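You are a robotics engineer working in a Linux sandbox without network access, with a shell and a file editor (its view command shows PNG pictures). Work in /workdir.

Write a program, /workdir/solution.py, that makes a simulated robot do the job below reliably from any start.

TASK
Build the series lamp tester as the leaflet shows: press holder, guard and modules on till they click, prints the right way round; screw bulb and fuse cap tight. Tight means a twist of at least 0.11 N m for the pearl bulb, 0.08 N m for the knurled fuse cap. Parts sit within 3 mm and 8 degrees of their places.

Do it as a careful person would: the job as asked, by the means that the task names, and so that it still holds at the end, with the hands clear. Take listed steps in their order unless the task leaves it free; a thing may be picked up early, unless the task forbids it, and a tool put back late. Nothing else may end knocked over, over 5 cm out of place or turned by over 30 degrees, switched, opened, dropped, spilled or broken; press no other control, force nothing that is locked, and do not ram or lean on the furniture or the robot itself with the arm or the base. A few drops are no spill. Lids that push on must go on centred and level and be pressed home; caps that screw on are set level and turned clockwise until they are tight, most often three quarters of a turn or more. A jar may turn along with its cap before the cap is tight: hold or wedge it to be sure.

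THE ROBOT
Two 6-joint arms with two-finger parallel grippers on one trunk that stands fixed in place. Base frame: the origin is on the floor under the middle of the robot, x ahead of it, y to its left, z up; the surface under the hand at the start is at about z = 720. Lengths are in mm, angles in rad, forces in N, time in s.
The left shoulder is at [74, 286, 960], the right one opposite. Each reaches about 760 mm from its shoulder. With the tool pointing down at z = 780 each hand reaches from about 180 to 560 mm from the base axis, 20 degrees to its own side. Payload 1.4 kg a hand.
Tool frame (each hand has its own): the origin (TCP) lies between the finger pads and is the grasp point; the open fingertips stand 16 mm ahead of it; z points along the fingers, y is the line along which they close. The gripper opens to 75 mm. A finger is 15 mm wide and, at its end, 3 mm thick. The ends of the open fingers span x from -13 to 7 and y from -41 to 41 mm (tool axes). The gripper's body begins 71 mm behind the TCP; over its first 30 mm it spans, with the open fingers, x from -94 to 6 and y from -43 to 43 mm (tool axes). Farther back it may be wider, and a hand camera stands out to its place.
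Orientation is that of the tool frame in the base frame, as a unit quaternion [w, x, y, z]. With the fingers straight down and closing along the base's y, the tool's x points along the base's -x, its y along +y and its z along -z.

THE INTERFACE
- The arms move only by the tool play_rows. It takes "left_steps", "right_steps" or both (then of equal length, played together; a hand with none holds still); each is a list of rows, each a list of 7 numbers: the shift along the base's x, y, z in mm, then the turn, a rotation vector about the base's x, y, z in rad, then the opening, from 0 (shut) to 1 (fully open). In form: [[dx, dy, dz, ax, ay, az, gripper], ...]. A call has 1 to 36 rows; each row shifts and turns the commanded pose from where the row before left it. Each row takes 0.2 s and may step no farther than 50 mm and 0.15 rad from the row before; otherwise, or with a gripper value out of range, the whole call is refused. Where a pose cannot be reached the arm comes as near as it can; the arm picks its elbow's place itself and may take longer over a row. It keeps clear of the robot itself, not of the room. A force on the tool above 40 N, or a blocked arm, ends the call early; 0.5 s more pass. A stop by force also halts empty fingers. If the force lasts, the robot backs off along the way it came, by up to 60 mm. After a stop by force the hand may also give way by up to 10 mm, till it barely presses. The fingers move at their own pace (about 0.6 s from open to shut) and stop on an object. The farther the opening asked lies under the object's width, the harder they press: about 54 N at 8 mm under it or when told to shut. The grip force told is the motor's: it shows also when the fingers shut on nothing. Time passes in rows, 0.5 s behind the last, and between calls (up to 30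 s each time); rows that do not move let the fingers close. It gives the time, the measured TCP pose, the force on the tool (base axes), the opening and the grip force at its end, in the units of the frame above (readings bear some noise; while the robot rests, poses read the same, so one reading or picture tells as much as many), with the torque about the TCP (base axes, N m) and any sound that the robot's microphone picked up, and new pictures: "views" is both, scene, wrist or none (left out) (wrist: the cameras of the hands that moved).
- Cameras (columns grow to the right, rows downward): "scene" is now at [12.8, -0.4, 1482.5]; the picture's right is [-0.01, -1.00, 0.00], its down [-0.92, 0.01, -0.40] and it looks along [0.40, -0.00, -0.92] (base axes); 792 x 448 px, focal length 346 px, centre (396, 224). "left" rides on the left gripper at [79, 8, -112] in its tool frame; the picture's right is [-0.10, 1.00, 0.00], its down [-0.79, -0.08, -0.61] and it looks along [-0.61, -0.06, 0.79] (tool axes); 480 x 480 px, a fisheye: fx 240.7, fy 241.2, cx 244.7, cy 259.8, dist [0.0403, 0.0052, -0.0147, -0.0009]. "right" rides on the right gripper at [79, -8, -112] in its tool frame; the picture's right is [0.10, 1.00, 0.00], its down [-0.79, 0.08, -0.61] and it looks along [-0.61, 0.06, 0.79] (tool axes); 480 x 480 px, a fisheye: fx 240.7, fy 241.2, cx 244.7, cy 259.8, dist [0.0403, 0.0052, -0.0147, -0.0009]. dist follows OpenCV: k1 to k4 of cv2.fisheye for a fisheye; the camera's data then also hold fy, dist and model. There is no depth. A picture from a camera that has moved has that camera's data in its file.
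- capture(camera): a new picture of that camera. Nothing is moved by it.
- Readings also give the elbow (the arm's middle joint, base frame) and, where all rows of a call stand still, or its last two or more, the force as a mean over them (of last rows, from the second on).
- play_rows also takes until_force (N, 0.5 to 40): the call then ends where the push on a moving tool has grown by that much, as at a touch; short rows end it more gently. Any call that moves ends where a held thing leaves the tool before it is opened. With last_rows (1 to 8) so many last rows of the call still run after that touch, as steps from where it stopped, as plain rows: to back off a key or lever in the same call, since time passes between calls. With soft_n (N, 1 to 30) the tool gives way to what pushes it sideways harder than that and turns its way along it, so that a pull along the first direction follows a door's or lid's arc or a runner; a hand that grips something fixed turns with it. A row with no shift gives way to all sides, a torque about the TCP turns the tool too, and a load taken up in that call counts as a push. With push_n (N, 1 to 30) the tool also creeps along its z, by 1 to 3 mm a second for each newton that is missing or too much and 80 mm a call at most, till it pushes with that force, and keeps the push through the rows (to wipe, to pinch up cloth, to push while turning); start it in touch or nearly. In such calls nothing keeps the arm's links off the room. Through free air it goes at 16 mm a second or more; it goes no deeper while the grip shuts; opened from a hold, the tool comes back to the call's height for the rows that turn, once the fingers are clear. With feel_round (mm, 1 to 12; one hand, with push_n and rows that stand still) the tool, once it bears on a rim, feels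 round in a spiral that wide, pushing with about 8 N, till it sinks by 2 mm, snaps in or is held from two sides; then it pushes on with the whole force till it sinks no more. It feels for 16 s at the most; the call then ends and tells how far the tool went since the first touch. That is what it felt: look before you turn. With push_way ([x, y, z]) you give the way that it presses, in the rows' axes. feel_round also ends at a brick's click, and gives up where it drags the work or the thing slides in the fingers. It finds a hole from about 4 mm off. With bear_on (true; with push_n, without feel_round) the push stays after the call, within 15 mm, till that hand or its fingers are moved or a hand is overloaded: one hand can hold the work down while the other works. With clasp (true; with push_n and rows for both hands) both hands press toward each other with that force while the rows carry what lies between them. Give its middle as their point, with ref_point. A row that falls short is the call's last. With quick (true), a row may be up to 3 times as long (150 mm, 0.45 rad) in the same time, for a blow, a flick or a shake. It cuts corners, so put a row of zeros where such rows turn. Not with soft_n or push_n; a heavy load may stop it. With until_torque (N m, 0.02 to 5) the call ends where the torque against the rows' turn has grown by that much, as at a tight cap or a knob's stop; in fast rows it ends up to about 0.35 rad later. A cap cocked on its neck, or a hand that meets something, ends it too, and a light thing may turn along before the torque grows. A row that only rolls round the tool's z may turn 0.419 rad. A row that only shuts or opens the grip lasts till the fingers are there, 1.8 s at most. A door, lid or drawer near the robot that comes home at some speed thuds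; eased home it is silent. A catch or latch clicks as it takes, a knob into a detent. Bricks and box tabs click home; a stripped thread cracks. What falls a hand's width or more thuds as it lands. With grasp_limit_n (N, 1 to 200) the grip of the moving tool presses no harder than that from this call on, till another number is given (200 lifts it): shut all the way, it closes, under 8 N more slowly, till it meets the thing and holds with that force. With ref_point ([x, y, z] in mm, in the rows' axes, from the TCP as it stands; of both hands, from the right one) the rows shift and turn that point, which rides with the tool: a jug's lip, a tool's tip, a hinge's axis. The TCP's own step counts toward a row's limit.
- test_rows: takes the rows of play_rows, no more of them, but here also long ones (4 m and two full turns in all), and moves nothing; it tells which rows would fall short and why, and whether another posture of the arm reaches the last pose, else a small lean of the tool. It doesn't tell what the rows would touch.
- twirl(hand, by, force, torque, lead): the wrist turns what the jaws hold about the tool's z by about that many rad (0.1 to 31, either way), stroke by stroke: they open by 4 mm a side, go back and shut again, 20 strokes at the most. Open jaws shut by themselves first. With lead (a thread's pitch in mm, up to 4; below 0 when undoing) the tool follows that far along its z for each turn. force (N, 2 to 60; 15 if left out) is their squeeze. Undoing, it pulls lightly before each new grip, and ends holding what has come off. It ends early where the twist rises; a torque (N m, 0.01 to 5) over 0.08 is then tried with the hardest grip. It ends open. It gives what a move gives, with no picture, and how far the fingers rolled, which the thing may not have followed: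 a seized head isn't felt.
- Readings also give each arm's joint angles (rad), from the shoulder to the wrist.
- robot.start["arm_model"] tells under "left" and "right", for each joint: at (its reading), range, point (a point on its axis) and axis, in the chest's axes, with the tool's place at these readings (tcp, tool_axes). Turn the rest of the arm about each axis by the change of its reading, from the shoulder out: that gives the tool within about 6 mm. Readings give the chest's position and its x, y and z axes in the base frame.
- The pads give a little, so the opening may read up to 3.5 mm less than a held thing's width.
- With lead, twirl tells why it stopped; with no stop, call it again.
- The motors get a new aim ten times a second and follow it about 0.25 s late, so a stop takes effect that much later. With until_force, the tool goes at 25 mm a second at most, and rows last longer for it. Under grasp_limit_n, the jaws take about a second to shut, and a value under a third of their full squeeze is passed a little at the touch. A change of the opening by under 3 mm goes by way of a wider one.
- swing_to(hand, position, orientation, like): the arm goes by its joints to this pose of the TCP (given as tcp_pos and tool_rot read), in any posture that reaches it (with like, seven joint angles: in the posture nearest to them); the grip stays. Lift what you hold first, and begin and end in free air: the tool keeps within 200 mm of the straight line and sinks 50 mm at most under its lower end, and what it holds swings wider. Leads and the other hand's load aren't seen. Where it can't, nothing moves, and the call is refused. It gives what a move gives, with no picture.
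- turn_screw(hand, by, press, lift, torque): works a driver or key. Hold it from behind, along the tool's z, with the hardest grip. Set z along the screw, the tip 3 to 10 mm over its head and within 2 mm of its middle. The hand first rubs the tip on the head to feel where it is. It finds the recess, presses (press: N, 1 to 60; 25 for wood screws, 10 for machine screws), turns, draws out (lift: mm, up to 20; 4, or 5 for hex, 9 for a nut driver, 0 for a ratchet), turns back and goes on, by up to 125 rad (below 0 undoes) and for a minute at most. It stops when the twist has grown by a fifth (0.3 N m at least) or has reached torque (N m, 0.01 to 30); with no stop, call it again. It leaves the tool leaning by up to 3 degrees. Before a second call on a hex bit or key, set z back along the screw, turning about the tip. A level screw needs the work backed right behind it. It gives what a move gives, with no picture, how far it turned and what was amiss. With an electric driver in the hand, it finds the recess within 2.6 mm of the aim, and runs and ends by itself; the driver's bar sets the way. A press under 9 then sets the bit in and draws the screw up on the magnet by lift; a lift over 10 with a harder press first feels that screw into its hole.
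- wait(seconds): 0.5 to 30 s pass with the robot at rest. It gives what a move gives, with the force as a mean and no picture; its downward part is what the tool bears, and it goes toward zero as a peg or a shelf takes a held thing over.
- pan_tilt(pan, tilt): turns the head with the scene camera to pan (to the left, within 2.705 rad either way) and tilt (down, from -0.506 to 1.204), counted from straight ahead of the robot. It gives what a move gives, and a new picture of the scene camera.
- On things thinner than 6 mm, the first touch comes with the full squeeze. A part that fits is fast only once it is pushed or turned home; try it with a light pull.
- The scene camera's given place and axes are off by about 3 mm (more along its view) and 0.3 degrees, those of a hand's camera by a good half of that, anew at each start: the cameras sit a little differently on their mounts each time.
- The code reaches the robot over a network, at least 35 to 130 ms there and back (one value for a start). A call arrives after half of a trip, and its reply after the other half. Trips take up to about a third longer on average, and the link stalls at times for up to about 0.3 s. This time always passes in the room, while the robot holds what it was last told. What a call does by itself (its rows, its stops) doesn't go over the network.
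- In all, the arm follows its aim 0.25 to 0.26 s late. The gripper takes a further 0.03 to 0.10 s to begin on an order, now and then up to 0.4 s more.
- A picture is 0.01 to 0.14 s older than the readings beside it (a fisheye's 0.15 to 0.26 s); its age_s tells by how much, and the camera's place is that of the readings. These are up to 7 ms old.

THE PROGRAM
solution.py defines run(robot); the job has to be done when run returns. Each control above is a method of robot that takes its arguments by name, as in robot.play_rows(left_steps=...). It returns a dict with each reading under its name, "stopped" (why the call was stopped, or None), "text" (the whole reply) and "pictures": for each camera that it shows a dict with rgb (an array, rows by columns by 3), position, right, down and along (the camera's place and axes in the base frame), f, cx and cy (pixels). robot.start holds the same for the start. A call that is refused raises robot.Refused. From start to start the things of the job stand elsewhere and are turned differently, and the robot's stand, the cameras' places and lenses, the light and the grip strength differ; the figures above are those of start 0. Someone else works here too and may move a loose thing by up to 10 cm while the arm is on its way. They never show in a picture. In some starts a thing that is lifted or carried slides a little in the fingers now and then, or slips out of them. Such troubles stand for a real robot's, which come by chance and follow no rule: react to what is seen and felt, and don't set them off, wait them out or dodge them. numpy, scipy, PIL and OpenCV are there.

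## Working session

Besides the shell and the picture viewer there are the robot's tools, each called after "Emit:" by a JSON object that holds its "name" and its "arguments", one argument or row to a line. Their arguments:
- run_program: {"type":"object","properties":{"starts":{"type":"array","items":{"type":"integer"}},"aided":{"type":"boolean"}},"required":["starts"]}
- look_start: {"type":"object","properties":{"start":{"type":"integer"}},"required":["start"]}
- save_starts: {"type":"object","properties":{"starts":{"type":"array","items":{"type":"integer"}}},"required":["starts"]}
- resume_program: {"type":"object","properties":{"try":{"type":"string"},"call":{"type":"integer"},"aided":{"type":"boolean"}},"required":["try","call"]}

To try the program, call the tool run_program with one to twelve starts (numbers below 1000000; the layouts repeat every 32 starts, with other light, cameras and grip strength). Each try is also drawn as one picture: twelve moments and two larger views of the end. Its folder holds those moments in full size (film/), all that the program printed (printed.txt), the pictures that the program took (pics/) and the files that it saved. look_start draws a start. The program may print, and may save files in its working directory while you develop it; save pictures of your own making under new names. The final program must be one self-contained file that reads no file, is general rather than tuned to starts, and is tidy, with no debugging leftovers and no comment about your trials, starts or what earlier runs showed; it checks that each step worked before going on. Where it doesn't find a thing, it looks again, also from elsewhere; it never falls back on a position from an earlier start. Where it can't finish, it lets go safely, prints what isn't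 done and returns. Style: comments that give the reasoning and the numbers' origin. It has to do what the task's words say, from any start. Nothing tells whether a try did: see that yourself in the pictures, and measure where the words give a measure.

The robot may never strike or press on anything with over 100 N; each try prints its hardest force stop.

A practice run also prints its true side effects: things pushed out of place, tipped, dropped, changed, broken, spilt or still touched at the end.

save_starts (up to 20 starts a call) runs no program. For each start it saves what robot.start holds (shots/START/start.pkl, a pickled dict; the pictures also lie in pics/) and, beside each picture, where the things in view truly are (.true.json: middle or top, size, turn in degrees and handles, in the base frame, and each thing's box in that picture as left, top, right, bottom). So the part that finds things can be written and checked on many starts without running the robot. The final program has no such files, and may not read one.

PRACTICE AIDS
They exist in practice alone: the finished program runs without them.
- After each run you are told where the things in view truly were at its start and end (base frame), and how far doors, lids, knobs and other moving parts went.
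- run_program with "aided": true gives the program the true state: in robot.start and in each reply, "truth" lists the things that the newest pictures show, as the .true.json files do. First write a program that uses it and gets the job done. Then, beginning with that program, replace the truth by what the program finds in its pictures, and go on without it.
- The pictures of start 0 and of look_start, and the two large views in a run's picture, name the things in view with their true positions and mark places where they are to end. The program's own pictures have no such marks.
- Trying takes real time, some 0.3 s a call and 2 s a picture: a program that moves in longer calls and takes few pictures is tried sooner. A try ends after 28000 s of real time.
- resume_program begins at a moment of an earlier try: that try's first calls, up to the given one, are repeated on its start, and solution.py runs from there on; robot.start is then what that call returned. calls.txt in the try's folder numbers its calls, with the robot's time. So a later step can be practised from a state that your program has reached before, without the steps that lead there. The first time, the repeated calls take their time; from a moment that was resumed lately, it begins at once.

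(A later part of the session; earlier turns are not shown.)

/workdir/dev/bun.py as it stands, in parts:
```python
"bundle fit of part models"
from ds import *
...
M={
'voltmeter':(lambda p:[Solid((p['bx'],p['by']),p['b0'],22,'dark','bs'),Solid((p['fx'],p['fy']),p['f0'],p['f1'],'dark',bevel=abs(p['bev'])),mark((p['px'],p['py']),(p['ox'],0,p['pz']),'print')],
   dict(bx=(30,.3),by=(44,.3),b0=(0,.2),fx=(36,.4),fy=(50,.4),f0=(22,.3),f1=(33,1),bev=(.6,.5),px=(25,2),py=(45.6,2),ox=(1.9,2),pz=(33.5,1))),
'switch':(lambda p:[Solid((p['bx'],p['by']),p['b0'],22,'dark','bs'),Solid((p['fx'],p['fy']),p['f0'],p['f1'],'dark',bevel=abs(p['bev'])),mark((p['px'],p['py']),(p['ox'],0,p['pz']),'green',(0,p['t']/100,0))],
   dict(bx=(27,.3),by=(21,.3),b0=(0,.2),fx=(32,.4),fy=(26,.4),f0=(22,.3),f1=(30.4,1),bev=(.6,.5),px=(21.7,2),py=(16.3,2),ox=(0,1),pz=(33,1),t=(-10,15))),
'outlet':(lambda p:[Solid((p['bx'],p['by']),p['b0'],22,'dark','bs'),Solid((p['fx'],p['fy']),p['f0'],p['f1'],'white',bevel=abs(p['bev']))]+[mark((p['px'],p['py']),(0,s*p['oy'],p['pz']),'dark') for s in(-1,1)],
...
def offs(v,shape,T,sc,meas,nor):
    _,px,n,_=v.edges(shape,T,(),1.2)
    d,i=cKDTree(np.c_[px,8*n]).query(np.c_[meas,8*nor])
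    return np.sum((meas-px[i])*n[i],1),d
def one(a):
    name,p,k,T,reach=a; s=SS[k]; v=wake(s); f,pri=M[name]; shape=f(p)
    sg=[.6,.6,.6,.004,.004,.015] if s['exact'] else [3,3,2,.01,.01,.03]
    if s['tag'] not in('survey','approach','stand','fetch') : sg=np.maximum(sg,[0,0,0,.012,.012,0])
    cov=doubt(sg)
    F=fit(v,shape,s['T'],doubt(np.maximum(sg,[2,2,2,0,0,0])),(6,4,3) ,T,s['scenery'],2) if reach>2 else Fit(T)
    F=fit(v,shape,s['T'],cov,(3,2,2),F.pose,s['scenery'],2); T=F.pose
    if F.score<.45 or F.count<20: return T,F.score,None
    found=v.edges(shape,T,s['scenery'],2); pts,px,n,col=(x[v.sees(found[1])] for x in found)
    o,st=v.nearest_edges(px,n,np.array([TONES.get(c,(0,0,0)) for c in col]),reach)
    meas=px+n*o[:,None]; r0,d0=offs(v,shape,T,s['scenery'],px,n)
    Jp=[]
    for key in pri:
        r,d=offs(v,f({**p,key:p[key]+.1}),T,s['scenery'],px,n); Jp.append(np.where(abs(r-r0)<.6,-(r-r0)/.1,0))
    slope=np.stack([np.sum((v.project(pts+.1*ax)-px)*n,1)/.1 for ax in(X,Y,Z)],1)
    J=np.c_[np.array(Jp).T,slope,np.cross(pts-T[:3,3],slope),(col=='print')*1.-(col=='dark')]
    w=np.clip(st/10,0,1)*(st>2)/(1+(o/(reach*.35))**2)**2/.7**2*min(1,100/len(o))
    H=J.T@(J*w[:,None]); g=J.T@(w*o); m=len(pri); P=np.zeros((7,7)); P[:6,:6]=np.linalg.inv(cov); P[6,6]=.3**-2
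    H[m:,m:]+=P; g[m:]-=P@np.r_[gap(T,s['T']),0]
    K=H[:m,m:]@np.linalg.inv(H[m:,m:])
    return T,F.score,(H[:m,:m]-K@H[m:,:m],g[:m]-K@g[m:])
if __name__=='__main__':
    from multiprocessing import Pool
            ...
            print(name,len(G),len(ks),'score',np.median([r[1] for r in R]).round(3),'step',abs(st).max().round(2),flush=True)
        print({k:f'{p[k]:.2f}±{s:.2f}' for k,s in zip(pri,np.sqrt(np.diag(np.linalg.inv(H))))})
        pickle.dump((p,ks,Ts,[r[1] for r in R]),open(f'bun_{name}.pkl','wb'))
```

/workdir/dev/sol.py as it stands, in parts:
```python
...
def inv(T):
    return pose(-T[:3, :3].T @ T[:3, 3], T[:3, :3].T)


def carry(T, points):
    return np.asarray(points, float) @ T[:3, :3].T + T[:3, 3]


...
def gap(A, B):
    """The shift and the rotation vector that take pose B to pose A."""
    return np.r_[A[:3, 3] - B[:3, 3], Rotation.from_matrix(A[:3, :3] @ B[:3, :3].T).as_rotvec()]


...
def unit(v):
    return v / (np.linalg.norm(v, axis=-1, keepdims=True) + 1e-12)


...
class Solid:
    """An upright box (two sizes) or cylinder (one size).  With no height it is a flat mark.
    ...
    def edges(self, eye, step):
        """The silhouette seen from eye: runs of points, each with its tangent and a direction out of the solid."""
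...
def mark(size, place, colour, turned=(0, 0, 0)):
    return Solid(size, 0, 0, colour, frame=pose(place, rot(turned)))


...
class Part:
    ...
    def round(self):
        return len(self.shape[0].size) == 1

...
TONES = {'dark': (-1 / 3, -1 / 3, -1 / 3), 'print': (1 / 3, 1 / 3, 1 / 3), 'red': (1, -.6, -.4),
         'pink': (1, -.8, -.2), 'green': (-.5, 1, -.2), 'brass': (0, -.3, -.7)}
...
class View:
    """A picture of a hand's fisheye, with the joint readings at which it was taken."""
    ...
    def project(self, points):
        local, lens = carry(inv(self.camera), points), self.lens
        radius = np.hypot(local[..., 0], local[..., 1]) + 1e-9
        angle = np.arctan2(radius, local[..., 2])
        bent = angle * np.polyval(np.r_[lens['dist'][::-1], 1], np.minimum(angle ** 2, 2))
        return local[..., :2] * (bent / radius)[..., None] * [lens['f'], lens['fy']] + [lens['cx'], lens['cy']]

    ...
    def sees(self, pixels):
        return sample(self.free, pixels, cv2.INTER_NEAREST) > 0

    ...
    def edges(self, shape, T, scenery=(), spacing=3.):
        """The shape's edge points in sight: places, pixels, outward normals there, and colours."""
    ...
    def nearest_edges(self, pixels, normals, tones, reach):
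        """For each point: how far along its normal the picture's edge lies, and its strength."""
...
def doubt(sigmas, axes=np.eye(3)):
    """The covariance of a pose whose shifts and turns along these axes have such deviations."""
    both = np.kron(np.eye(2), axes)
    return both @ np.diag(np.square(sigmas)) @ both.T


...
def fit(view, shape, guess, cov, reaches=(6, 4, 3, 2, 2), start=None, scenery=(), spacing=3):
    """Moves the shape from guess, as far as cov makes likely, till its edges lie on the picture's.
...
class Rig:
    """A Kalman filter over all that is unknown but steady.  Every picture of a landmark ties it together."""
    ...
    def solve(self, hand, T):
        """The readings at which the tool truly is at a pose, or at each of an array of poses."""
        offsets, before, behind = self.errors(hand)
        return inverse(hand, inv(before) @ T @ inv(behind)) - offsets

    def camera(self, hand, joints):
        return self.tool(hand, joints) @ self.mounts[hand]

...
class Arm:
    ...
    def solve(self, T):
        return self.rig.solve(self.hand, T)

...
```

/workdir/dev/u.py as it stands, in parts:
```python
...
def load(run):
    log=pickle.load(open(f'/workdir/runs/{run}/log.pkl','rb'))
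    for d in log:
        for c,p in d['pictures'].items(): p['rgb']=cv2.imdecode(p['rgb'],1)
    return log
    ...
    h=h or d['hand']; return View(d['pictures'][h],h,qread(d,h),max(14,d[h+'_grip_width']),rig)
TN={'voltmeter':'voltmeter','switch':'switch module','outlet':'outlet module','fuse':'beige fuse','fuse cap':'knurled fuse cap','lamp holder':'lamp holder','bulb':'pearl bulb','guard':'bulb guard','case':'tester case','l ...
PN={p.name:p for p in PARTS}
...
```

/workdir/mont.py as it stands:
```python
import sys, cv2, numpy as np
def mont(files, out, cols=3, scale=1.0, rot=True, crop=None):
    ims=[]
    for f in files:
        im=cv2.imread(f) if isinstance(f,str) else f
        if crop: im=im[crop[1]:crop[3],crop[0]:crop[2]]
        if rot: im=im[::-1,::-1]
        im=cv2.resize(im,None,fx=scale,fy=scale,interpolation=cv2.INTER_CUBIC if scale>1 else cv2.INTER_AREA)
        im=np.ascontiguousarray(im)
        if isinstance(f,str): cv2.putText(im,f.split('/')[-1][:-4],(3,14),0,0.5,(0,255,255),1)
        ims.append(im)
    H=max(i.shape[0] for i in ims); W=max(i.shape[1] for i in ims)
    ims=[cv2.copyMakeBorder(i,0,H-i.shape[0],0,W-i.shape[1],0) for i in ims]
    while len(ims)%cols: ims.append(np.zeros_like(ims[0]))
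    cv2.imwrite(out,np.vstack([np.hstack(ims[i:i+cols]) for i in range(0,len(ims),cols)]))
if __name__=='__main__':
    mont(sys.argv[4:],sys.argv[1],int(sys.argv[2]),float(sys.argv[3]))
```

```bash
cd /workdir/dev; export OPENBLAS_NUM_THREADS=1; cat > bun2.py <<'E'
"bundle fit of part models"
from u import *
from scipy.spatial import cKDTree
cv2.setNumThreads(1)
src=open('bun.py').read(); exec(src[src.index('M={'):src.index('def one')])
M['lamp holder']=(lambda p:[Solid((p['bd'],),p['b0'],18,'white','bs'),Solid((p['fd'],),p['f0'],p['f1'],'white',bevel=abs(p['fb'])),Solid((p['md'],),23.4,p['m1'],'white','ts',bevel=abs(p['mb'])),Solid((p['sd'],),28,46,'white','s'),Solid((p['td'],),46,p['t1'],'white','ts',bevel=abs(p['tb'])),mark((p['kd'],),(0,0,p['t1']),'brass')],
   dict(bd=(34,.3),b0=(0,.3),fd=(58,.5),f0=(18,.3),f1=(24,1),fb=(1,1),md=(49,2),m1=(31,2),mb=(1,1),sd=(40,1),td=(38,1),t1=(58,.3),tb=(1,1),kd=(27.7,1)))
M['bulb']=(lambda p:[Solid((p['bd'],),p['b0'],24,'metal','bs',abs(p['bb'])),Solid((10,),p['b0']-1,p['b0'],'metal',''),Solid((33,),27,40,'white',''),Solid((p['d'],),p['c']-p['d']/2,p['c']+p['d']/2,'white','ball')],
   dict(bd=(26.5,1),b0=(6,2),bb=(1.5,1),d=(44,.3),c=(52,.3)))
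M['fuse cap']=(M['fuse cap'][0],dict(bd=(17.4,1),b0=(0,.2),f0=(3.5,1),d=(21.8,.5),h=(21.7,.5),bev=(2.5,1)))
def wake(s):
    v=View(dict(s['pic'],rgb=cv2.imdecode(s['pic']['rgb'],1)),s['hand'],s['joints'],75,RIG); v.camera=s['camera']; v.free=np.unpackbits(s['free']).reshape(480,480); return v
RIG=Rig()
def prior(s,T):
    sg=[.5,.5,.5,.004,.004,.015] if s['exact'] else [2.5,2.5,1.5,.01,.01,.03]
    if s['tag']=='insert': sg=np.maximum(sg,[0,0,0,.01+.01*s['tilt'],.01+.01*s['tilt'],0])
    A=np.eye(6); A[:3,3:]=np.cross(np.eye(3),-PN[s['part']].middle).T
    return A@doubt(sg)@A.T
def one(a):
    name,p,k,T,reach=a; s=SS[k]; v=wake(s); f,pri=M[name]; shape=f(p); cov=prior(s,T)
    F=fit(v,shape,s['T'],cov,(reach+1,2,2),T,s['scenery'],2); T=F.pose
    if F.score<.45 or F.count<20: return T,F.score,None
    found=v.edges(shape,T,s['scenery'],2); pts,px,n,col=(x[v.sees(found[1])] for x in found)
    o,st=v.nearest_edges(px,n,np.array([TONES.get(c,(0,0,0)) for c in col]),reach)
    r0,d0=offs(v,shape,T,s['scenery'],px,n); Jp=[]
    for key in pri:
        r,d=offs(v,f({**p,key:p[key]+.1}),T,s['scenery'],px,n); Jp.append(np.where(abs(r-r0)<.6,-(r-r0)/.1,0))
    slope=np.stack([np.sum((v.project(pts+.1*ax)-px)*n,1)/.1 for ax in(X,Y,Z)],1)
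    J=np.c_[np.array(Jp).T,slope,np.cross(pts-T[:3,3],slope),(col=='print')*1.-(col=='dark')]
    w=np.clip(st/10,0,1)*(st>2)/(1+(o/(reach*.35))**2)**2/.7**2*min(1,100/len(o))
    H=J.T@(J*w[:,None]); g=J.T@(w*o); m=len(pri); P=np.zeros((7,7)); P[:6,:6]=np.linalg.inv(cov); P[6,6]=.3**-2
    H[m:,m:]+=P; g[m:]-=P@np.r_[gap(T,s['T']),0]
    K=H[:m,m:]@np.linalg.inv(H[m:,m:])
    return T,F.score,(H[:m,:m]-K@H[m:,:m],g[:m]-K@g[m:])
def judge(name,shape):
    "free fits from the truth: score, and the error along the line of sight and in height"
    for tag in('approach','fetch','insert','check'):
        R=[]
        for s in SS:
            if s['part']!=name or s['tag']!=tag: continue
            v=wake(s); F=fit(v,shape,s['T'],doubt([2,2,2,.015,.015,.03]),(4,3,2,2),None,s['scenery'],2)
            c=PN[name].middle; e=carry(F.pose,c)-carry(s['T'],c); los=unit(carry(s['T'],c)-v.camera[:3,3]); side=unit(np.cross(los,Z))
            R.append([F.score,e@los,e@np.cross(side,los),e@side,np.degrees(gap(F.pose,s['T'])[3:]@side)])
        R=np.array(R); print(f'  {tag:8s}',len(R),'score',np.percentile(R[:,0],[0,20,50]),'los/up/side/pitch',R[:,1:].mean(0),'sd',R[:,1:].std(0))
SS=pickle.load(open('ds2.pkl','rb'))
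if __name__=='__main__':
    from multiprocessing import Pool
    pool=Pool(2)
    for name in sys.argv[1:]:
        print(name); judge(name,PN[name].shape)
        if name=='fuse': continue
        f,pri=M[name]; p={k:v[0] for k,v in pri.items()}; ks=[k for k,s in enumerate(SS) if s['part']==name and s['tag']!='check']; Ts=[SS[k]['T'] for k in ks]
        for reach in(3,3,2,2,2,2):
            R=pool.map(one,[(name,p,k,T,reach) for k,T in zip(ks,Ts)]); Ts=[r[0] for r in R]; G=[r[2] for r in R if r[2]]
            P=np.diag([v[1]**-2 for v in pri.values()]); H=sum(g[0] for g in G)+P; g=sum(g[1] for g in G)-P@[p[k]-pri[k][0] for k in pri]
            st=np.linalg.solve(H,g); p={k:p[k]+d for k,d in zip(pri,st)}
        print({k:f'{p[k]:.2f}±{s:.2f}' for k,s in zip(pri,np.sqrt(np.diag(np.linalg.inv(H))))},abs(st).max().round(2)); judge(name,f(p))
E
timeout 570 python3 bun2.py bulb 'lamp holder' 'fuse cap' guard voltmeter switch outlet fuse
```

```text
bulb
  approach 11 score [0.63 0.69 0.76] los/up/side/pitch [-0.01 -0.41  0.26  0.17] sd [2.01 1.76 1.23 0.93]
  fetch    11 score [0.61 0.68 0.72] los/up/side/pitch [ 0.9  -0.85  0.52  1.11] sd [1.72 1.99 1.13 1.35]
  insert   12 score [0.56 0.65 0.76] los/up/side/pitch [3.46 0.23 0.06 0.56] sd [2.05 0.48 0.31 0.54]
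  check    18 score [0.68 0.74 0.78] los/up/side/pitch [ 0.92 -0.49 -0.08 -0.04] sd [1.08 0.42 0.31 0.14]
{'bd': '26.10±0.07', 'b0': '5.56±0.28', 'bb': '2.33±0.37', 'd': '44.64±0.06', 'c': '51.65±0.14'} 0.06
  approach 11 score [0.41 0.73 0.8 ] los/up/side/pitch [-0.51  0.    0.2   0.2 ] sd [1.49 1.7  1.21 0.64]
  fetch    11 score [0.63 0.69 0.81] los/up/side/pitch [-0.33 -0.61  0.46  0.31] sd [1.21 1.94 1.31 0.27]
  insert   12 score [0.7  0.81 0.85] los/up/side/pitch [-0.25 -0.11 -0.04 -0.25] sd [0.87 0.52 0.23 0.68]
  check    18 score [0.7  0.74 0.78] los/up/side/pitch [ 0.5   0.02 -0.07 -0.06] sd [1.1  0.48 0.31 0.14]
lamp holder
  approach 15 score [0.42 0.78 0.85] los/up/side/pitch [ 0.13 -0.64 -0.14  0.47] sd [1.66 1.1  1.34 0.53]
  fetch    14 score [0.49 0.63 0.78] los/up/side/pitch [ 1.51 -1.24 -0.56 -0.4 ] sd [2.66 0.79 1.48 0.76]
  insert   17 score [0.58 0.67 0.76] los/up/side/pitch [ 1.75 -0.92  0.11  0.18] sd [1.79 0.52 0.46 1.7 ]
  check    10 score [0.65 0.69 0.75] los/up/side/pitch [ 1.05 -0.73  0.09  0.34] sd [1.39 0.75 0.41 0.94]
{'bd': '33.32±0.21', 'b0': '0.85±0.18', 'fd': '57.66±0.08', 'f0': '17.41±0.20', 'f1': '23.49±0.29', 'fb': '0.47±0.33', 'md': '49.10±0.11', 'm1': '29.31±0.53', 'mb': '0.55±0.75', 'sd': '39.73±0.08', 'td': '39.62±0.10', 't1': '56.04±0.11', 'tb': '-0.16±0.14', 'kd': '27.54±0.06'} 0.4
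  approach 15 score [0.43 0.8  0.85] los/up/side/pitch [-0.29 -0.2  -0.16  0.47] sd [1.3  1.04 1.33 0.36]
  fetch    14 score [0.52 0.78 0.85] los/up/side/pitch [-0.45 -0.71 -0.44  0.03] sd [1.91 0.87 1.56 0.37]
  insert   17 score [0.69 0.76 0.79] los/up/side/pitch [ 0.04 -0.23 -0.02 -0.25] sd [0.66 0.52 0.36 0.85]
  check    10 score [0.65 0.68 0.75] los/up/side/pitch [ 0.13 -0.07  0.14  0.36] sd [0.91 0.38 0.39 0.55]
fuse cap
  approach 9 score [0.8  0.86 0.92] los/up/side/pitch [ 0.28  0.03 -0.02  0.14] sd [0.24 0.79 0.32 0.06]
  fetch    8 score [0.58 0.71 0.79] los/up/side/pitch [ 0.24 -0.31  0.28  0.13] sd [0.34 0.93 0.71 0.07]
  insert   16 score [0.66 0.7  0.72] los/up/side/pitch [ 0.26 -0.04  0.08  0.03] sd [0.54 0.27 0.26 0.08]
  check    8 score [0.69 0.71 0.73] los/up/side/pitch [0.21 0.   0.1  0.08] sd [0.29 0.15 0.11 0.04]
{'bd': '17.20±0.11', 'b0': '-0.01±0.12', 'f0': '3.42±0.22', 'd': '21.86±0.09', 'h': '21.79±0.15', 'bev': '4.12±0.22'} 0.17
  approach 9 score [0.81 0.86 0.88] los/up/side/pitch [ 0.03  0.14 -0.04  0.02] sd [0.23 0.75 0.32 0.05]
  fetch    8 score [0.7  0.76 0.88] los/up/side/pitch [-0.03 -0.24  0.28  0.06] sd [0.25 0.92 0.72 0.07]
  insert   16 score [0.77 0.81 0.85] los/up/side/pitch [-0.05  0.01  0.07 -0.02] sd [0.44 0.25 0.27 0.08]
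  check    8 score [0.74 0.75 0.76] los/up/side/pitch [ 0.05  0.17  0.09 -0.03] sd [0.29 0.1  0.1  0.02]
guard
  approach 9 score [0.69 0.79 0.83] los/up/side/pitch [ 1.89  0.52 -1.08  0.61] sd [0.61 0.95 1.32 0.47]
  fetch    9 score [0.67 0.72 0.77] los/up/side/pitch [ 0.78 -0.7  -0.97  0.39] sd [0.91 0.81 1.89 0.33]
  insert   17 score [0.73 0.74 0.78] los/up/side/pitch [ 0.25 -0.48  0.13 -0.28] sd [0.97 0.67 0.42 0.72]
  check    10 score [0.79 0.87 0.91] los/up/side/pitch [ 1.47 -0.29  0.38  0.69] sd [0.92 0.33 0.73 0.28]
{'d0': '54.65±0.10', 'b0': '-0.13±0.14', 'b1': '10.00±0.10', 'd1': '54.62±0.08', 'm0': '42.05±0.14', 'm1': '51.00±0.10', 'd2': '54.60±0.08', 't0': '74.38±0.13', 't1': '87.93±0.11', 'kd': '15.94±0.10', 'kz': '99.64±0.12'} 0.01
  approach 9 score [0.7  0.79 0.82] los/up/side/pitch [ 1.56  0.62 -1.05  0.44] sd [0.62 0.99 1.33 0.51]
  fetch    9 score [0.67 0.72 0.76] los/up/side/pitch [ 0.4  -0.48 -0.97  0.39] sd [0.89 0.8  1.87 0.37]
  insert   17 score [0.72 0.74 0.78] los/up/side/pitch [-0.09 -0.2   0.13 -0.11] sd [0.82 0.66 0.42 0.75]
  check    10 score [0.77 0.87 0.91] los/up/side/pitch [ 1.11 -0.18  0.4   0.6 ] sd [0.88 0.32 0.74 0.25]
voltmeter
  approach 14 score [0.54 0.91 0.92] los/up/side/pitch [-0.    0.32  0.11  0.1 ] sd [1.1  1.27 0.91 0.35]
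  fetch    14 score [0.39 0.83 0.92] los/up/side/pitch [-0.31 -0.24  0.55 -0.32] sd [1.34 0.98 1.22 0.54]
  insert   16 score [0.69 0.76 0.83] los/up/side/pitch [ 0.43  0.51  0.08 -0.18] sd [0.95 0.44 0.28 0.89]
  check    9 score [1. 1. 1.] los/up/side/pitch [-0.02  0.45  0.19  0.28] sd [0.75 0.14 0.16 0.46]
{'bx': '29.45±0.10', 'by': '43.57±0.08', 'b0': '0.86±0.12', 'fx': '35.90±0.09', 'fy': '49.88±0.10', 'f0': '22.04±0.15', 'f1': '33.66±0.15', 'bev': '1.18±0.21', 'px': '24.19±0.08', 'py': '44.49±0.09', 'ox': '3.02±0.03', 'pz': '33.34±0.11'} 0.0
  approach 14 score [0.54 0.91 0.92] los/up/side/pitch [0.17 0.41 0.1  0.07] sd [1.17 1.28 0.9  0.33]
  fetch    14 score [0.42 0.82 0.91] los/up/side/pitch [-0.23 -0.14  0.55 -0.28] sd [1.38 0.96 1.21 0.49]
  insert   16 score [0.69 0.79 0.82] los/up/side/pitch [ 0.35  0.6   0.08 -0.21] sd [0.9  0.44 0.28 0.95]
  check    9 score [1. 1. 1.] los/up/side/pitch [-0.19  0.49  0.19  0.3 ] sd [0.58 0.13 0.14 0.39]
switch
  approach 10 score [0.85 0.89 0.91] los/up/side/pitch [-0.11  0.29  0.15  0.42] sd [0.62 0.2  0.44 0.24]
  fetch    8 score [0.77 0.81 0.85] los/up/side/pitch [ 0.63  0.03 -0.27  0.8 ] sd [1.   0.8  0.75 0.67]
  insert   14 score [0.56 0.69 0.75] los/up/side/pitch [0.19 0.23 0.02 0.48] sd [1.13 0.43 0.33 0.97]
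  check    9 score [0.86 0.95 1.  ] los/up/side/pitch [ 0.24  0.27  0.19 -0.43] sd [0.42 0.31 0.21 0.36]
{'bx': '26.34±0.13', 'by': '20.73±0.08', 'b0': '0.70±0.13', 'fx': '32.04±0.11', 'fy': '25.87±0.07', 'f0': '22.06±0.15', 'f1': '30.30±0.09', 'bev': '1.30±0.11', 'px': '22.09±0.08', 'py': '16.00±0.05', 'ox': '-0.53±0.06', 'pz': '32.18±0.09', 't': '-10.92±0.36'} 0.15
  approach 10 score [0.84 0.87 0.9 ] los/up/side/pitch [-0.12  0.61  0.15 -0.06] sd [0.57 0.2  0.44 0.23]
  fetch    8 score [0.77 0.83 0.86] los/up/side/pitch [ 0.36  0.41 -0.27  0.18] sd [1.03 0.78 0.74 0.5 ]
  insert   14 score [0.65 0.73 0.78] los/up/side/pitch [0.35 0.71 0.04 0.15] sd [1.02 0.37 0.35 0.91]
  check    9 score [0.88 0.93 0.99] los/up/side/pitch [-0.03  0.54  0.19 -0.39] sd [0.38 0.33 0.2  0.45]
outlet
  approach 9 score [0.89 0.98 0.99] los/up/side/pitch [-0.3  -0.03 -0.29  0.08] sd [0.42 1.06 0.84 0.35]
  fetch    8 score [0.94 0.98 0.98] los/up/side/pitch [ 0.54  0.04 -0.21 -0.08] sd [0.44 1.05 0.8  0.23]
  insert   16 score [0.74 0.82 0.85] los/up/side/pitch [-0.16  0.43  0.23 -0.03] sd [0.62 0.42 0.45 0.52]
  check    8 score [0.77 0.81 0.86] los/up/side/pitch [ 0.15  0.17 -0.08 -0.09] sd [0.56 0.19 0.07 0.28]
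{'bx': '22.21±0.15', 'by': '43.73±0.09', 'b0': '0.77±0.15', 'fx': '28.75±0.11', 'fy': '49.77±0.10', 'f0': '21.35±0.17', 'f1': '30.14±0.18', 'bev': '0.39±0.24', 'px': '5.94±0.11', 'py': '6.84±0.09', 'oy': '8.28±0.03', 'pz': '30.48±0.14'} 0.01
  approach 9 score [0.88 0.98 0.99] los/up/side/pitch [-0.17 -0.01 -0.29  0.23] sd [0.44 1.05 0.85 0.33]
  fetch    8 score [0.94 0.97 0.99] los/up/side/pitch [ 0.75  0.07 -0.22  0.17] sd [0.52 1.04 0.8  0.21]
  insert   16 score [0.74 0.82 0.85] los/up/side/pitch [0.3  0.45 0.23 0.24] sd [0.72 0.43 0.45 0.52]
  check    8 score [0.77 0.8  0.87] los/up/side/pitch [ 0.06  0.16 -0.08  0.03] sd [0.53 0.19 0.07 0.28]
fuse
  approach 12 score [0.85 1.   1.  ] los/up/side/pitch [ 0.01  0.93 -0.22 -0.05] sd [0.01 0.61 0.61 0.03]
  fetch    9 score [1. 1. 1.] los/up/side/pitch [ 0.    0.21  0.12 -0.01] sd [0.01 1.04 1.16 0.05]
  insert   16 score [0.61 0.8  1.  ] los/up/side/pitch [ 0.01  0.6   0.19 -0.03] sd [0.01 0.63 0.35 0.03]
  check    11 score [0.57 0.69 0.82] los/up/side/pitch [ 0.    0.56  0.29 -0.03] sd [0.01 0.26 0.43 0.01]
```

```bash
cd /workdir; for s in 96 105 107 109 110 111 123; do echo "== $s"; sed -n '/the fuse is fitted/,/stroke/p' runs/020_start$s/dbg.txt | grep -E "offset|went|STUCK|check|mouth|width" | uniq | cut -c1-120; done
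```

```text
== 96
157 t354 width  right 20.6 tilt 18 
160 t361 offset fuse cap [ 0.6 -2.8 42.4] [ 0.  -0.3 -0.2] | true [ 1. -3. 43.] yaw 111 tilt 0
163 t366 offset fuse cap [-0.2  1.8 20.3] [ 0.   0.1 -0. ] | true [ 0.  2. 20.] yaw 111 tilt 0
168 t379 offset fuse cap [-1.3  0.  17.6] [-0.   0.3  0.2] | true [-1.  0. 18.] yaw 111 tilt 0
169 t380 went  [1.3 0.7 8.2] [ 0.2 -0.4 -0. ] 
170 t381 went  [1.3 0.2 5.6] [ 0.1 -0.3 -0. ] 
174 t387 check fuse cap 0.74/34 merit 0.68 [ 0.  -0.   3.9] [0. 0. 0.] | true [0. 0. 5.] yaw 142 tilt 0
176 t391 check fuse cap 0.69/36 merit 0.70 [ 0.2 -0.   4.2] [ 0.  0. -0.] | true [0. 0. 5.] yaw 142 tilt 0
178 t395 width  right 20.8 tilt 18 
== 105
190 t419 width  right 21.0 tilt 30 
193 t425 offset fuse cap [-0.8 -0.4 42.9] [ 0.1 -0.3 -0.1] | true [-1.  0. 43.] yaw 121 tilt 0
198 t437 offset fuse cap [-0.7  2.1 19.6] [0.1 0.2 0.4] | true [-1.  2. 20.] yaw 122 tilt 0
203 t450 offset fuse cap [-2.9 -0.6 15.6] [-0.1  0.5  0. ] | true [-3.  0. 16.] yaw 121 tilt 1
208 t463 offset fuse cap [ 1.7  0.4 21.4] [ 0.1 -0.2 -0.1] | true [ 1.  1. 22.] yaw 121 tilt 0
213 t477 offset fuse cap [-1.8 -0.5 16.2] [-0.3  0.1 -0.1] | true [-2.  0. 17.] yaw 121 tilt 0
218 t490 offset fuse cap [ 1.4 -0.2 23.6] [-0.1 -0.2 -0. ] | true [ 1.  0. 24.] yaw 121 tilt 0
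221 t497 offset fuse cap [ 0.5 -0.1 18.5] [-0.1  0.1  0.1] | true [ 0.  0. 19.] yaw 121 tilt 0
222 t499 went  [ 0.9 -0.5 10.4] [-0.1 -0.2 -0.1] 
223 t500 went  [-0.   0.1  3.6] [-0.1 -0.2 -0.1] 
227 t505 check fuse cap 0.69/39 merit 0.60 [ 0.1 -0.1  3.8] [ 0.  0. -0.] | true [0. 0. 5.] yaw 121 tilt 0
229 t510 check fuse cap 0.72/40 merit 0.60 [ 0.1 -0.   3.9] [-0. -0. -0.] | true [0. 0. 5.] yaw 121 tilt 0
231 t514 width  right 20.7 tilt 36 
== 107
173 t387 width  right 21.0 tilt 30 
176 t393 offset fuse cap [ 1.1  5.4 42.8] [ 0.2 -0.3 -0.1] | true [ 2.  6. 43.] yaw -44 tilt 0
182 t407 offset fuse cap [-1.3 -1.6 15.1] [-0.2  0.7  0. ] | true [-1. -1. 15.] yaw -43 tilt 1
186 t418 offset fuse cap [ 0.2 -0.5 20.5] [ 0.1 -0.1 -0.2] | true [ 1.  0. 21.] yaw -44 tilt 0
187 t419 went  [ 1.6  1.2 12.7] [ 0.3 -0.6  0.1] 
188 t422 went  [-4.5 -0.6  8.8] [-0.4  1.4  0.2] 
190 t424 STUCK fuse cap [-4.7 -1.7  8.1] [-0.5  2.   0. ] | true [-4. -1.  8.] yaw -43 tilt 2
198 t442 offset fuse cap [-0.8  0.6 17.5] [-0.1  0.3  0. ] | true [ 0.  1. 18.] yaw -43 tilt 0
199 t443 went  [ 1.3 -0.  10.3] [ 0.2 -0.5  0.1] 
200 t444 went  [1.9 1.3 5.7] [ 0.2 -0.6 -0.1] 
205 t451 check fuse cap 0.77/39 merit 0.64 [-0.2  0.8  8.4] [-0.1 -0.   0. ] | true [4. 2. 4.] yaw -45 tilt 8
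207 t455 check fuse cap 0.55/40 merit 0.61 [ 1.2 -0.6  8.2] [ 0.   0.1 -0. ] | true [4. 2. 4.] yaw -45 tilt 8
209 t459 width  right 20.7 tilt 36 
== 109
162 t368 width  right 20.5 tilt 0 
165 t374 offset fuse cap [ 3.1 -1.7 44. ] [-0.5 -0.7  0. ] | true [ 3. -2. 43.] yaw 11 tilt 1
171 t388 offset fuse cap [ 1.2  0.6 19.4] [-0.4  0.   0.3] | true [ 1.  1. 19.] yaw 12 tilt 0
172 t390 went  [0.3 0.6 9.6] [-0.1  0.  -0. ] 
173 t391 went  [0.8 1.  6.3] [ 0.4 -0.1  0.1] 
178 t398 check fuse cap 0.96/28 merit 0.75 [-0.3 -0.  -4.1] [-0. -0.  0.] | true [-1.  4.  4.] yaw 11 tilt 8
180 t406 check fuse cap 0.18/34 merit 0.40 [-0.2  0.1  9.1] [-0. -0.  0.] | true [-1.  4.  4.] yaw 11 tilt 8
180 t406 close fuse cap 0.39 by its mouth | err [0.4 2.3 4.2] yaw -12 tilt 14/8
187 t432 width  right 20.6 tilt 8 
190 t446 offset fuse cap [-0.7  3.4 39.8] [0.  0.8 0.3] | true [ 0.  3. 35.] yaw -155 tilt 20
194 t454 offset fuse cap [ 1.7 -1.6 20.1] [-0.2  0.2 -0.1] | true [ 1. -1. 14.] yaw -156 tilt 19
197 t462 offset fuse cap [ 0.6 -1.4 19.1] [-0.2  0.2 -0. ] | true [ 0.  0. 13.] yaw -156 tilt 20
201 t472 offset fuse cap [-0.8 -0.9 20.6] [-0.2  0.1 -0.2] | true [-2.  0. 15.] yaw -156 tilt 20
202 t474 went  [ 1.4 -0.5 11.6] [-0.  -0.6  0. ] 
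203 t475 went  [1.3 0.3 9. ] [ 0.1 -0.6  0. ] 
207 t480 check fuse cap 0.67/15 merit 0.56 [  0.3   0.1 -13.9] [-0.  0.  0.] | true [ 1.  5. -2.] yaw -143 tilt 30
209 t488 check fuse cap 0.50/36 merit 0.51 [-0.8  0.4 10.1] [-0.  -0.1  0. ] | true [ 1.  5. -2.] yaw -143 tilt 30
211 t492 width  right 20.9 tilt 12 
== 110
173 t391 width  right 21.1 tilt 30 
176 t397 offset fuse cap [ 2.9  0.2 40. ] [ 0.5 -0.3 -0.1] | true [ 2.  0. 41.] yaw 176 tilt 0
180 t405 offset fuse cap [-0.7  0.6 19.5] [-0.   0.   0.3] | true [-1.  0. 21.] yaw 176 tilt 0
181 t407 went  [ 1.9  0.3 10. ] [ 0.3 -0.5  0. ] 
182 t407 STUCK fuse cap [ 2.1  1.9 10.6] [ 0.4 -0.7  0.3] | true [ 1.  1. 12.] yaw 176 tilt 0
189 t423 offset fuse cap [ 1.7 -0.  20.2] [ 0.1 -0.2 -0. ] | true [ 8.  4. 16.] yaw 176 tilt 0
194 t436 offset fuse cap [ 1.9  0.3 20. ] [ 0.1 -0.2 -0. ] | true [ 8.  4. 16.] yaw 176 tilt 0
197 t443 offset fuse cap [ 1.2  0.4 19.9] [ 0.  -0.3  0. ] | true [ 7.  4. 16.] yaw 176 tilt 0
198 t445 went  [ 3.3  1.5 18.3] [ 0.5 -1.1  0.1] 
199 t448 went  [ 1.5 -0.2 19. ] [ 0.2 -0.3 -0.1] 
200 t451 went  [ 2.5  0.  18.7] [ 0.2 -0.6 -0. ] 
201 t451 STUCK fuse cap [ 2.8  1.5 19.3] [ 1. -2. -0.] | true [ 9.  5. 16.] yaw 176 tilt 1
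208 t467 offset fuse cap [-3.2 -2.9 17.4] [-0.3  0.6 -0.3] | true [ 0. -1. 16.] yaw 176 tilt 2
213 t480 offset fuse cap [-1.   0.2 16.6] [0.1 0.2 0.2] | true [ 1.  2. 16.] yaw 176 tilt 2
214 t482 went  [ 2.5  2.1 15.5] [ 0.5 -0.9  0. ] 
215 t485 went  [ 0.   0.7 15.9] [ 0.  -0.  -0.1] 
216 t488 went  [-0.5 -0.1 15. ] [0.  0.2 0.1] 
217 t489 STUCK fuse cap [ 0.3  0.1 15.9] [0.1 0.2 0.1] | true [ 3.  2. 15.] yaw 176 tilt 2
224 t504 offset fuse cap [ 1.7  0.5 17.6] [-0.1  0.4  0. ] | true [ 2.  1. 17.] yaw 176 tilt 2
229 t517 offset fuse cap [-1.  -0.6 19.4] [-0.3  0.1  0.1] | true [-1.  0. 19.] yaw 176 tilt 2
230 t519 went  [1.2 1.6 8.7] [ 0.2 -0.3  0.1] 
231 t520 STUCK fuse cap [2.1 1.7 9.1] [ 0.7 -0.9  0.2] | true [2. 2. 8.] yaw 176 tilt 1
238 t535 offset fuse cap [-1.  -2.4 20.5] [ 0.2 -0.1  0.1] | true [ 2.  0. 20.] yaw 176 tilt 2
240 t539 offset fuse cap [ 0.5 -0.3 19.3] [ 0.3  0.1 -0.4] | true [ 4.  2. 19.] yaw 175 tilt 2
241 t541 went  [ 3.4  1.3 15.4] [ 0.4 -0.9 -0. ] 
242 t544 went  [ 1.3  0.4 15.6] [-0.  -0.3 -0.1] 
243 t547 went  [ 1.1 -0.3 15.2] [ 0.1 -0.2 -0.2] 
244 t548 STUCK fuse cap [ 1.9  0.2 16.2] [ 0.5 -0.8 -0.2] | true [ 5.  3. 16.] yaw 175 tilt 2
248 t554 offset fuse cap [ 4.6  2.3 19.3] [ 0.  -0.1 -0.1] | true [ 3.  1. 19.] yaw 175 tilt 3
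251 t561 offset fuse cap [-0.4  0.  18.6] [-0.1  0.   0. ] | true [-2. -1. 18.] yaw 176 tilt 3
252 t563 went  [ 0.7 -0.1  8.2] [ 0.1 -0.1 -0. ] 
253 t564 went  [1.8 0.6 4.9] [ 0.3 -0.5 -0.1] 
257 t569 check fuse cap 0.71/38 merit 0.66 [ 0.1 -0.1  3.8] [0. 0. 0.] | true [0. 0. 5.] yaw 175 tilt 0
259 t573 check fuse cap 0.74/31 merit 0.72 [ 0.1 -0.   3.9] [0. 0. 0.] | true [0. 0. 5.] yaw 175 tilt 0
261 t577 width  right 20.7 tilt 12 
== 111
146 t309 width  right 20.9 tilt 24 
149 t314 offset fuse cap [ 3.3  0.1 43.9] [ 0.1 -0.5 -0.2] | true [ 3.  0. 44.] yaw -49 tilt 1
153 t323 offset fuse cap [-0.2 -1.  17.1] [-0.2  0.1  0. ] | true [ 0. -1. 17.] yaw -49 tilt 0
154 t324 went  [ 1.9  0.5 10.6] [ 0.1 -0.5  0.2] 
155 t325 STUCK fuse cap [ 2.6 -0.  11.7] [-0.  -0.5  0. ] | true [ 3.  0. 12.] yaw -49 tilt 1
163 t342 offset fuse cap [-0.4  0.5 20. ] [0.1 0.1 0.1] | true [ 5.  3. 16.] yaw -49 tilt 0
164 t343 went  [ 1.   0.3 18. ] [ 0.  -0.3  0. ] 
165 t346 went  [ 0.1  0.5 18.6] [ 0.1 -0.  -0.1] 
166 t349 went  [-0.3 -0.2 18.2] [ 0.1  0.1 -0.1] 
167 t350 STUCK fuse cap [ 0.2  0.3 19.4] [ 0.3 -1.4 -0.2] | true [ 5.  2. 16.] yaw -49 tilt 0
174 t365 offset fuse cap [-1.1 -0.  18.2] [-0.1  0.1  0.2] | true [ 1.  1. 18.] yaw -49 tilt 1
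175 t367 went  [ 1.4 -0.   8.2] [ 0.1 -0.4 -0. ] 
176 t368 went  [0.9 0.6 5.3] [ 0.1 -0.3 -0. ] 
180 t373 check fuse cap 0.74/38 merit 0.60 [-0.   0.4  9.3] [-0. -0.  0.] | true [4. 2. 4.] yaw -49 tilt 8
182 t378 check fuse cap 0.42/36 merit 0.31 [ 0.   0.  -1.8] [ 0. -0.  0.] | true [4. 2. 4.] yaw -49 tilt 8
182 t378 close fuse cap 0.29 by its mouth | err [-0.1 -3.9  3. ] yaw 54 tilt 14/8
191 t402 width  right 20.7 tilt 24 
194 t406 offset fuse cap [ 2.4  1.6 46. ] [ 0.2 -0.2  0. ] | true [ 3.  2. 44.] yaw -49 tilt 9
201 t421 offset fuse cap [ 0.6 -0.8 18.4] [0.  0.1 0.1] | true [ 2.  0. 17.] yaw -49 tilt 9
202 t422 went  [-0.3  0.2  8. ] [-0.  -0.1 -0.1] 
203 t423 went  [-0.1  0.4  4.8] [ 0.3 -0.3  0.1] 
207 t429 check fuse cap 0.72/36 merit 0.67 [ 0.1 -0.1  3.5] [0. 0. 0.] | true [0. 0. 5.] yaw -51 tilt 0
209 t433 check fuse cap 0.74/38 merit 0.63 [-0.1  0.1  4. ] [-0. -0.  0.] | true [0. 0. 5.] yaw -51 tilt 0
211 t437 width  right 20.9 tilt 30 
== 123
150 t333 width  right 20.6 tilt 36 
153 t339 offset fuse cap [ 1.   4.5 40.5] [ 0.7 -0.9  0.3] | true [ 0.  3. 42.] yaw -156 tilt 0
156 t344 offset fuse cap [-0.  -1.1 18.3] [-0.   0.2 -0.2] | true [-1. -2. 19.] yaw -157 tilt 1
157 t346 went  [ 1.4  0.7 12.3] [-0.  -0.7  0.1] 
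158 t349 went  [-2.9 -0.9 10.3] [-0.3  0.8  0.1] 
159 t349 STUCK fuse cap [-2.6 -1.7 10.6] [-0.   0.5 -0. ] | true [-4. -3. 11.] yaw -156 tilt 2
167 t366 offset fuse cap [-0.3 -0.6 20.3] [-0.4  0.5  0. ] | true [ 5.  6. 16.] yaw -156 tilt 2
168 t368 went  [ 3.3  1.3 18.5] [ 0.5 -0.9  0.1] 
169 t371 went  [ 2.9  1.6 19. ] [ 0.3 -0.6  0.2] 
170 t374 went  [ 2.2  1.1 18.5] [ 0.4 -0.8  0.2] 
171 t374 STUCK fuse cap [ 3.7  1.5 18.8] [ 0.7 -1.1  0.3] | true [ 9.  8. 16.] yaw -156 tilt 0
178 t390 offset fuse cap [-2.9 -1.9 16.2] [-0.   0.2 -0.4] | true [ 0.  1. 15.] yaw -156 tilt 2
180 t394 offset fuse cap [-0.4 -0.6 17.8] [-0.1  0.2 -0.2] | true [ 3.  2. 16.] yaw -156 tilt 1
181 t396 went  [ 3.5  0.6 16.1] [ 0.3 -1.1 -0.2] 
182 t399 went  [ 0.8 -0.4 16.6] [-0.1 -0.1  0.1] 
183 t402 went  [ 0.9 -0.5 15.9] [-0.   0.1 -0. ] 
184 t403 STUCK fuse cap [ 1.4 -0.1 17.1] [-0.5  0.5  0.1] | true [ 4.  3. 16.] yaw -156 tilt 1
189 t412 offset fuse cap [ 0.6  4.1 18.5] [ 0.3 -0.   0.2] | true [ 0.  3. 18.] yaw -156 tilt 1
191 t416 offset fuse cap [-0.9 -0.5 17.7] [0.1 0.2 0. ] | true [-1. -1. 18.] yaw -156 tilt 1
192 t418 went  [ 0.4  0.6 10.7] [ 0.  -0.5 -0. ] 
193 t419 went  [0.1 0.4 3.9] [ 0.4 -0.2  0.1] 
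197 t424 check fuse cap 0.88/40 merit 0.65 [-0.1  0.1  3.9] [ 0. -0.  0.] | true [0. 0. 5.] yaw -155 tilt 0
199 t428 check fuse cap 0.77/31 merit 0.69 [0.1 0.  4.2] [ 0.  0. -0.] | true [0. 0. 5.] yaw -155 tilt 0
201 t432 width  right 20.6 tilt 12 
```

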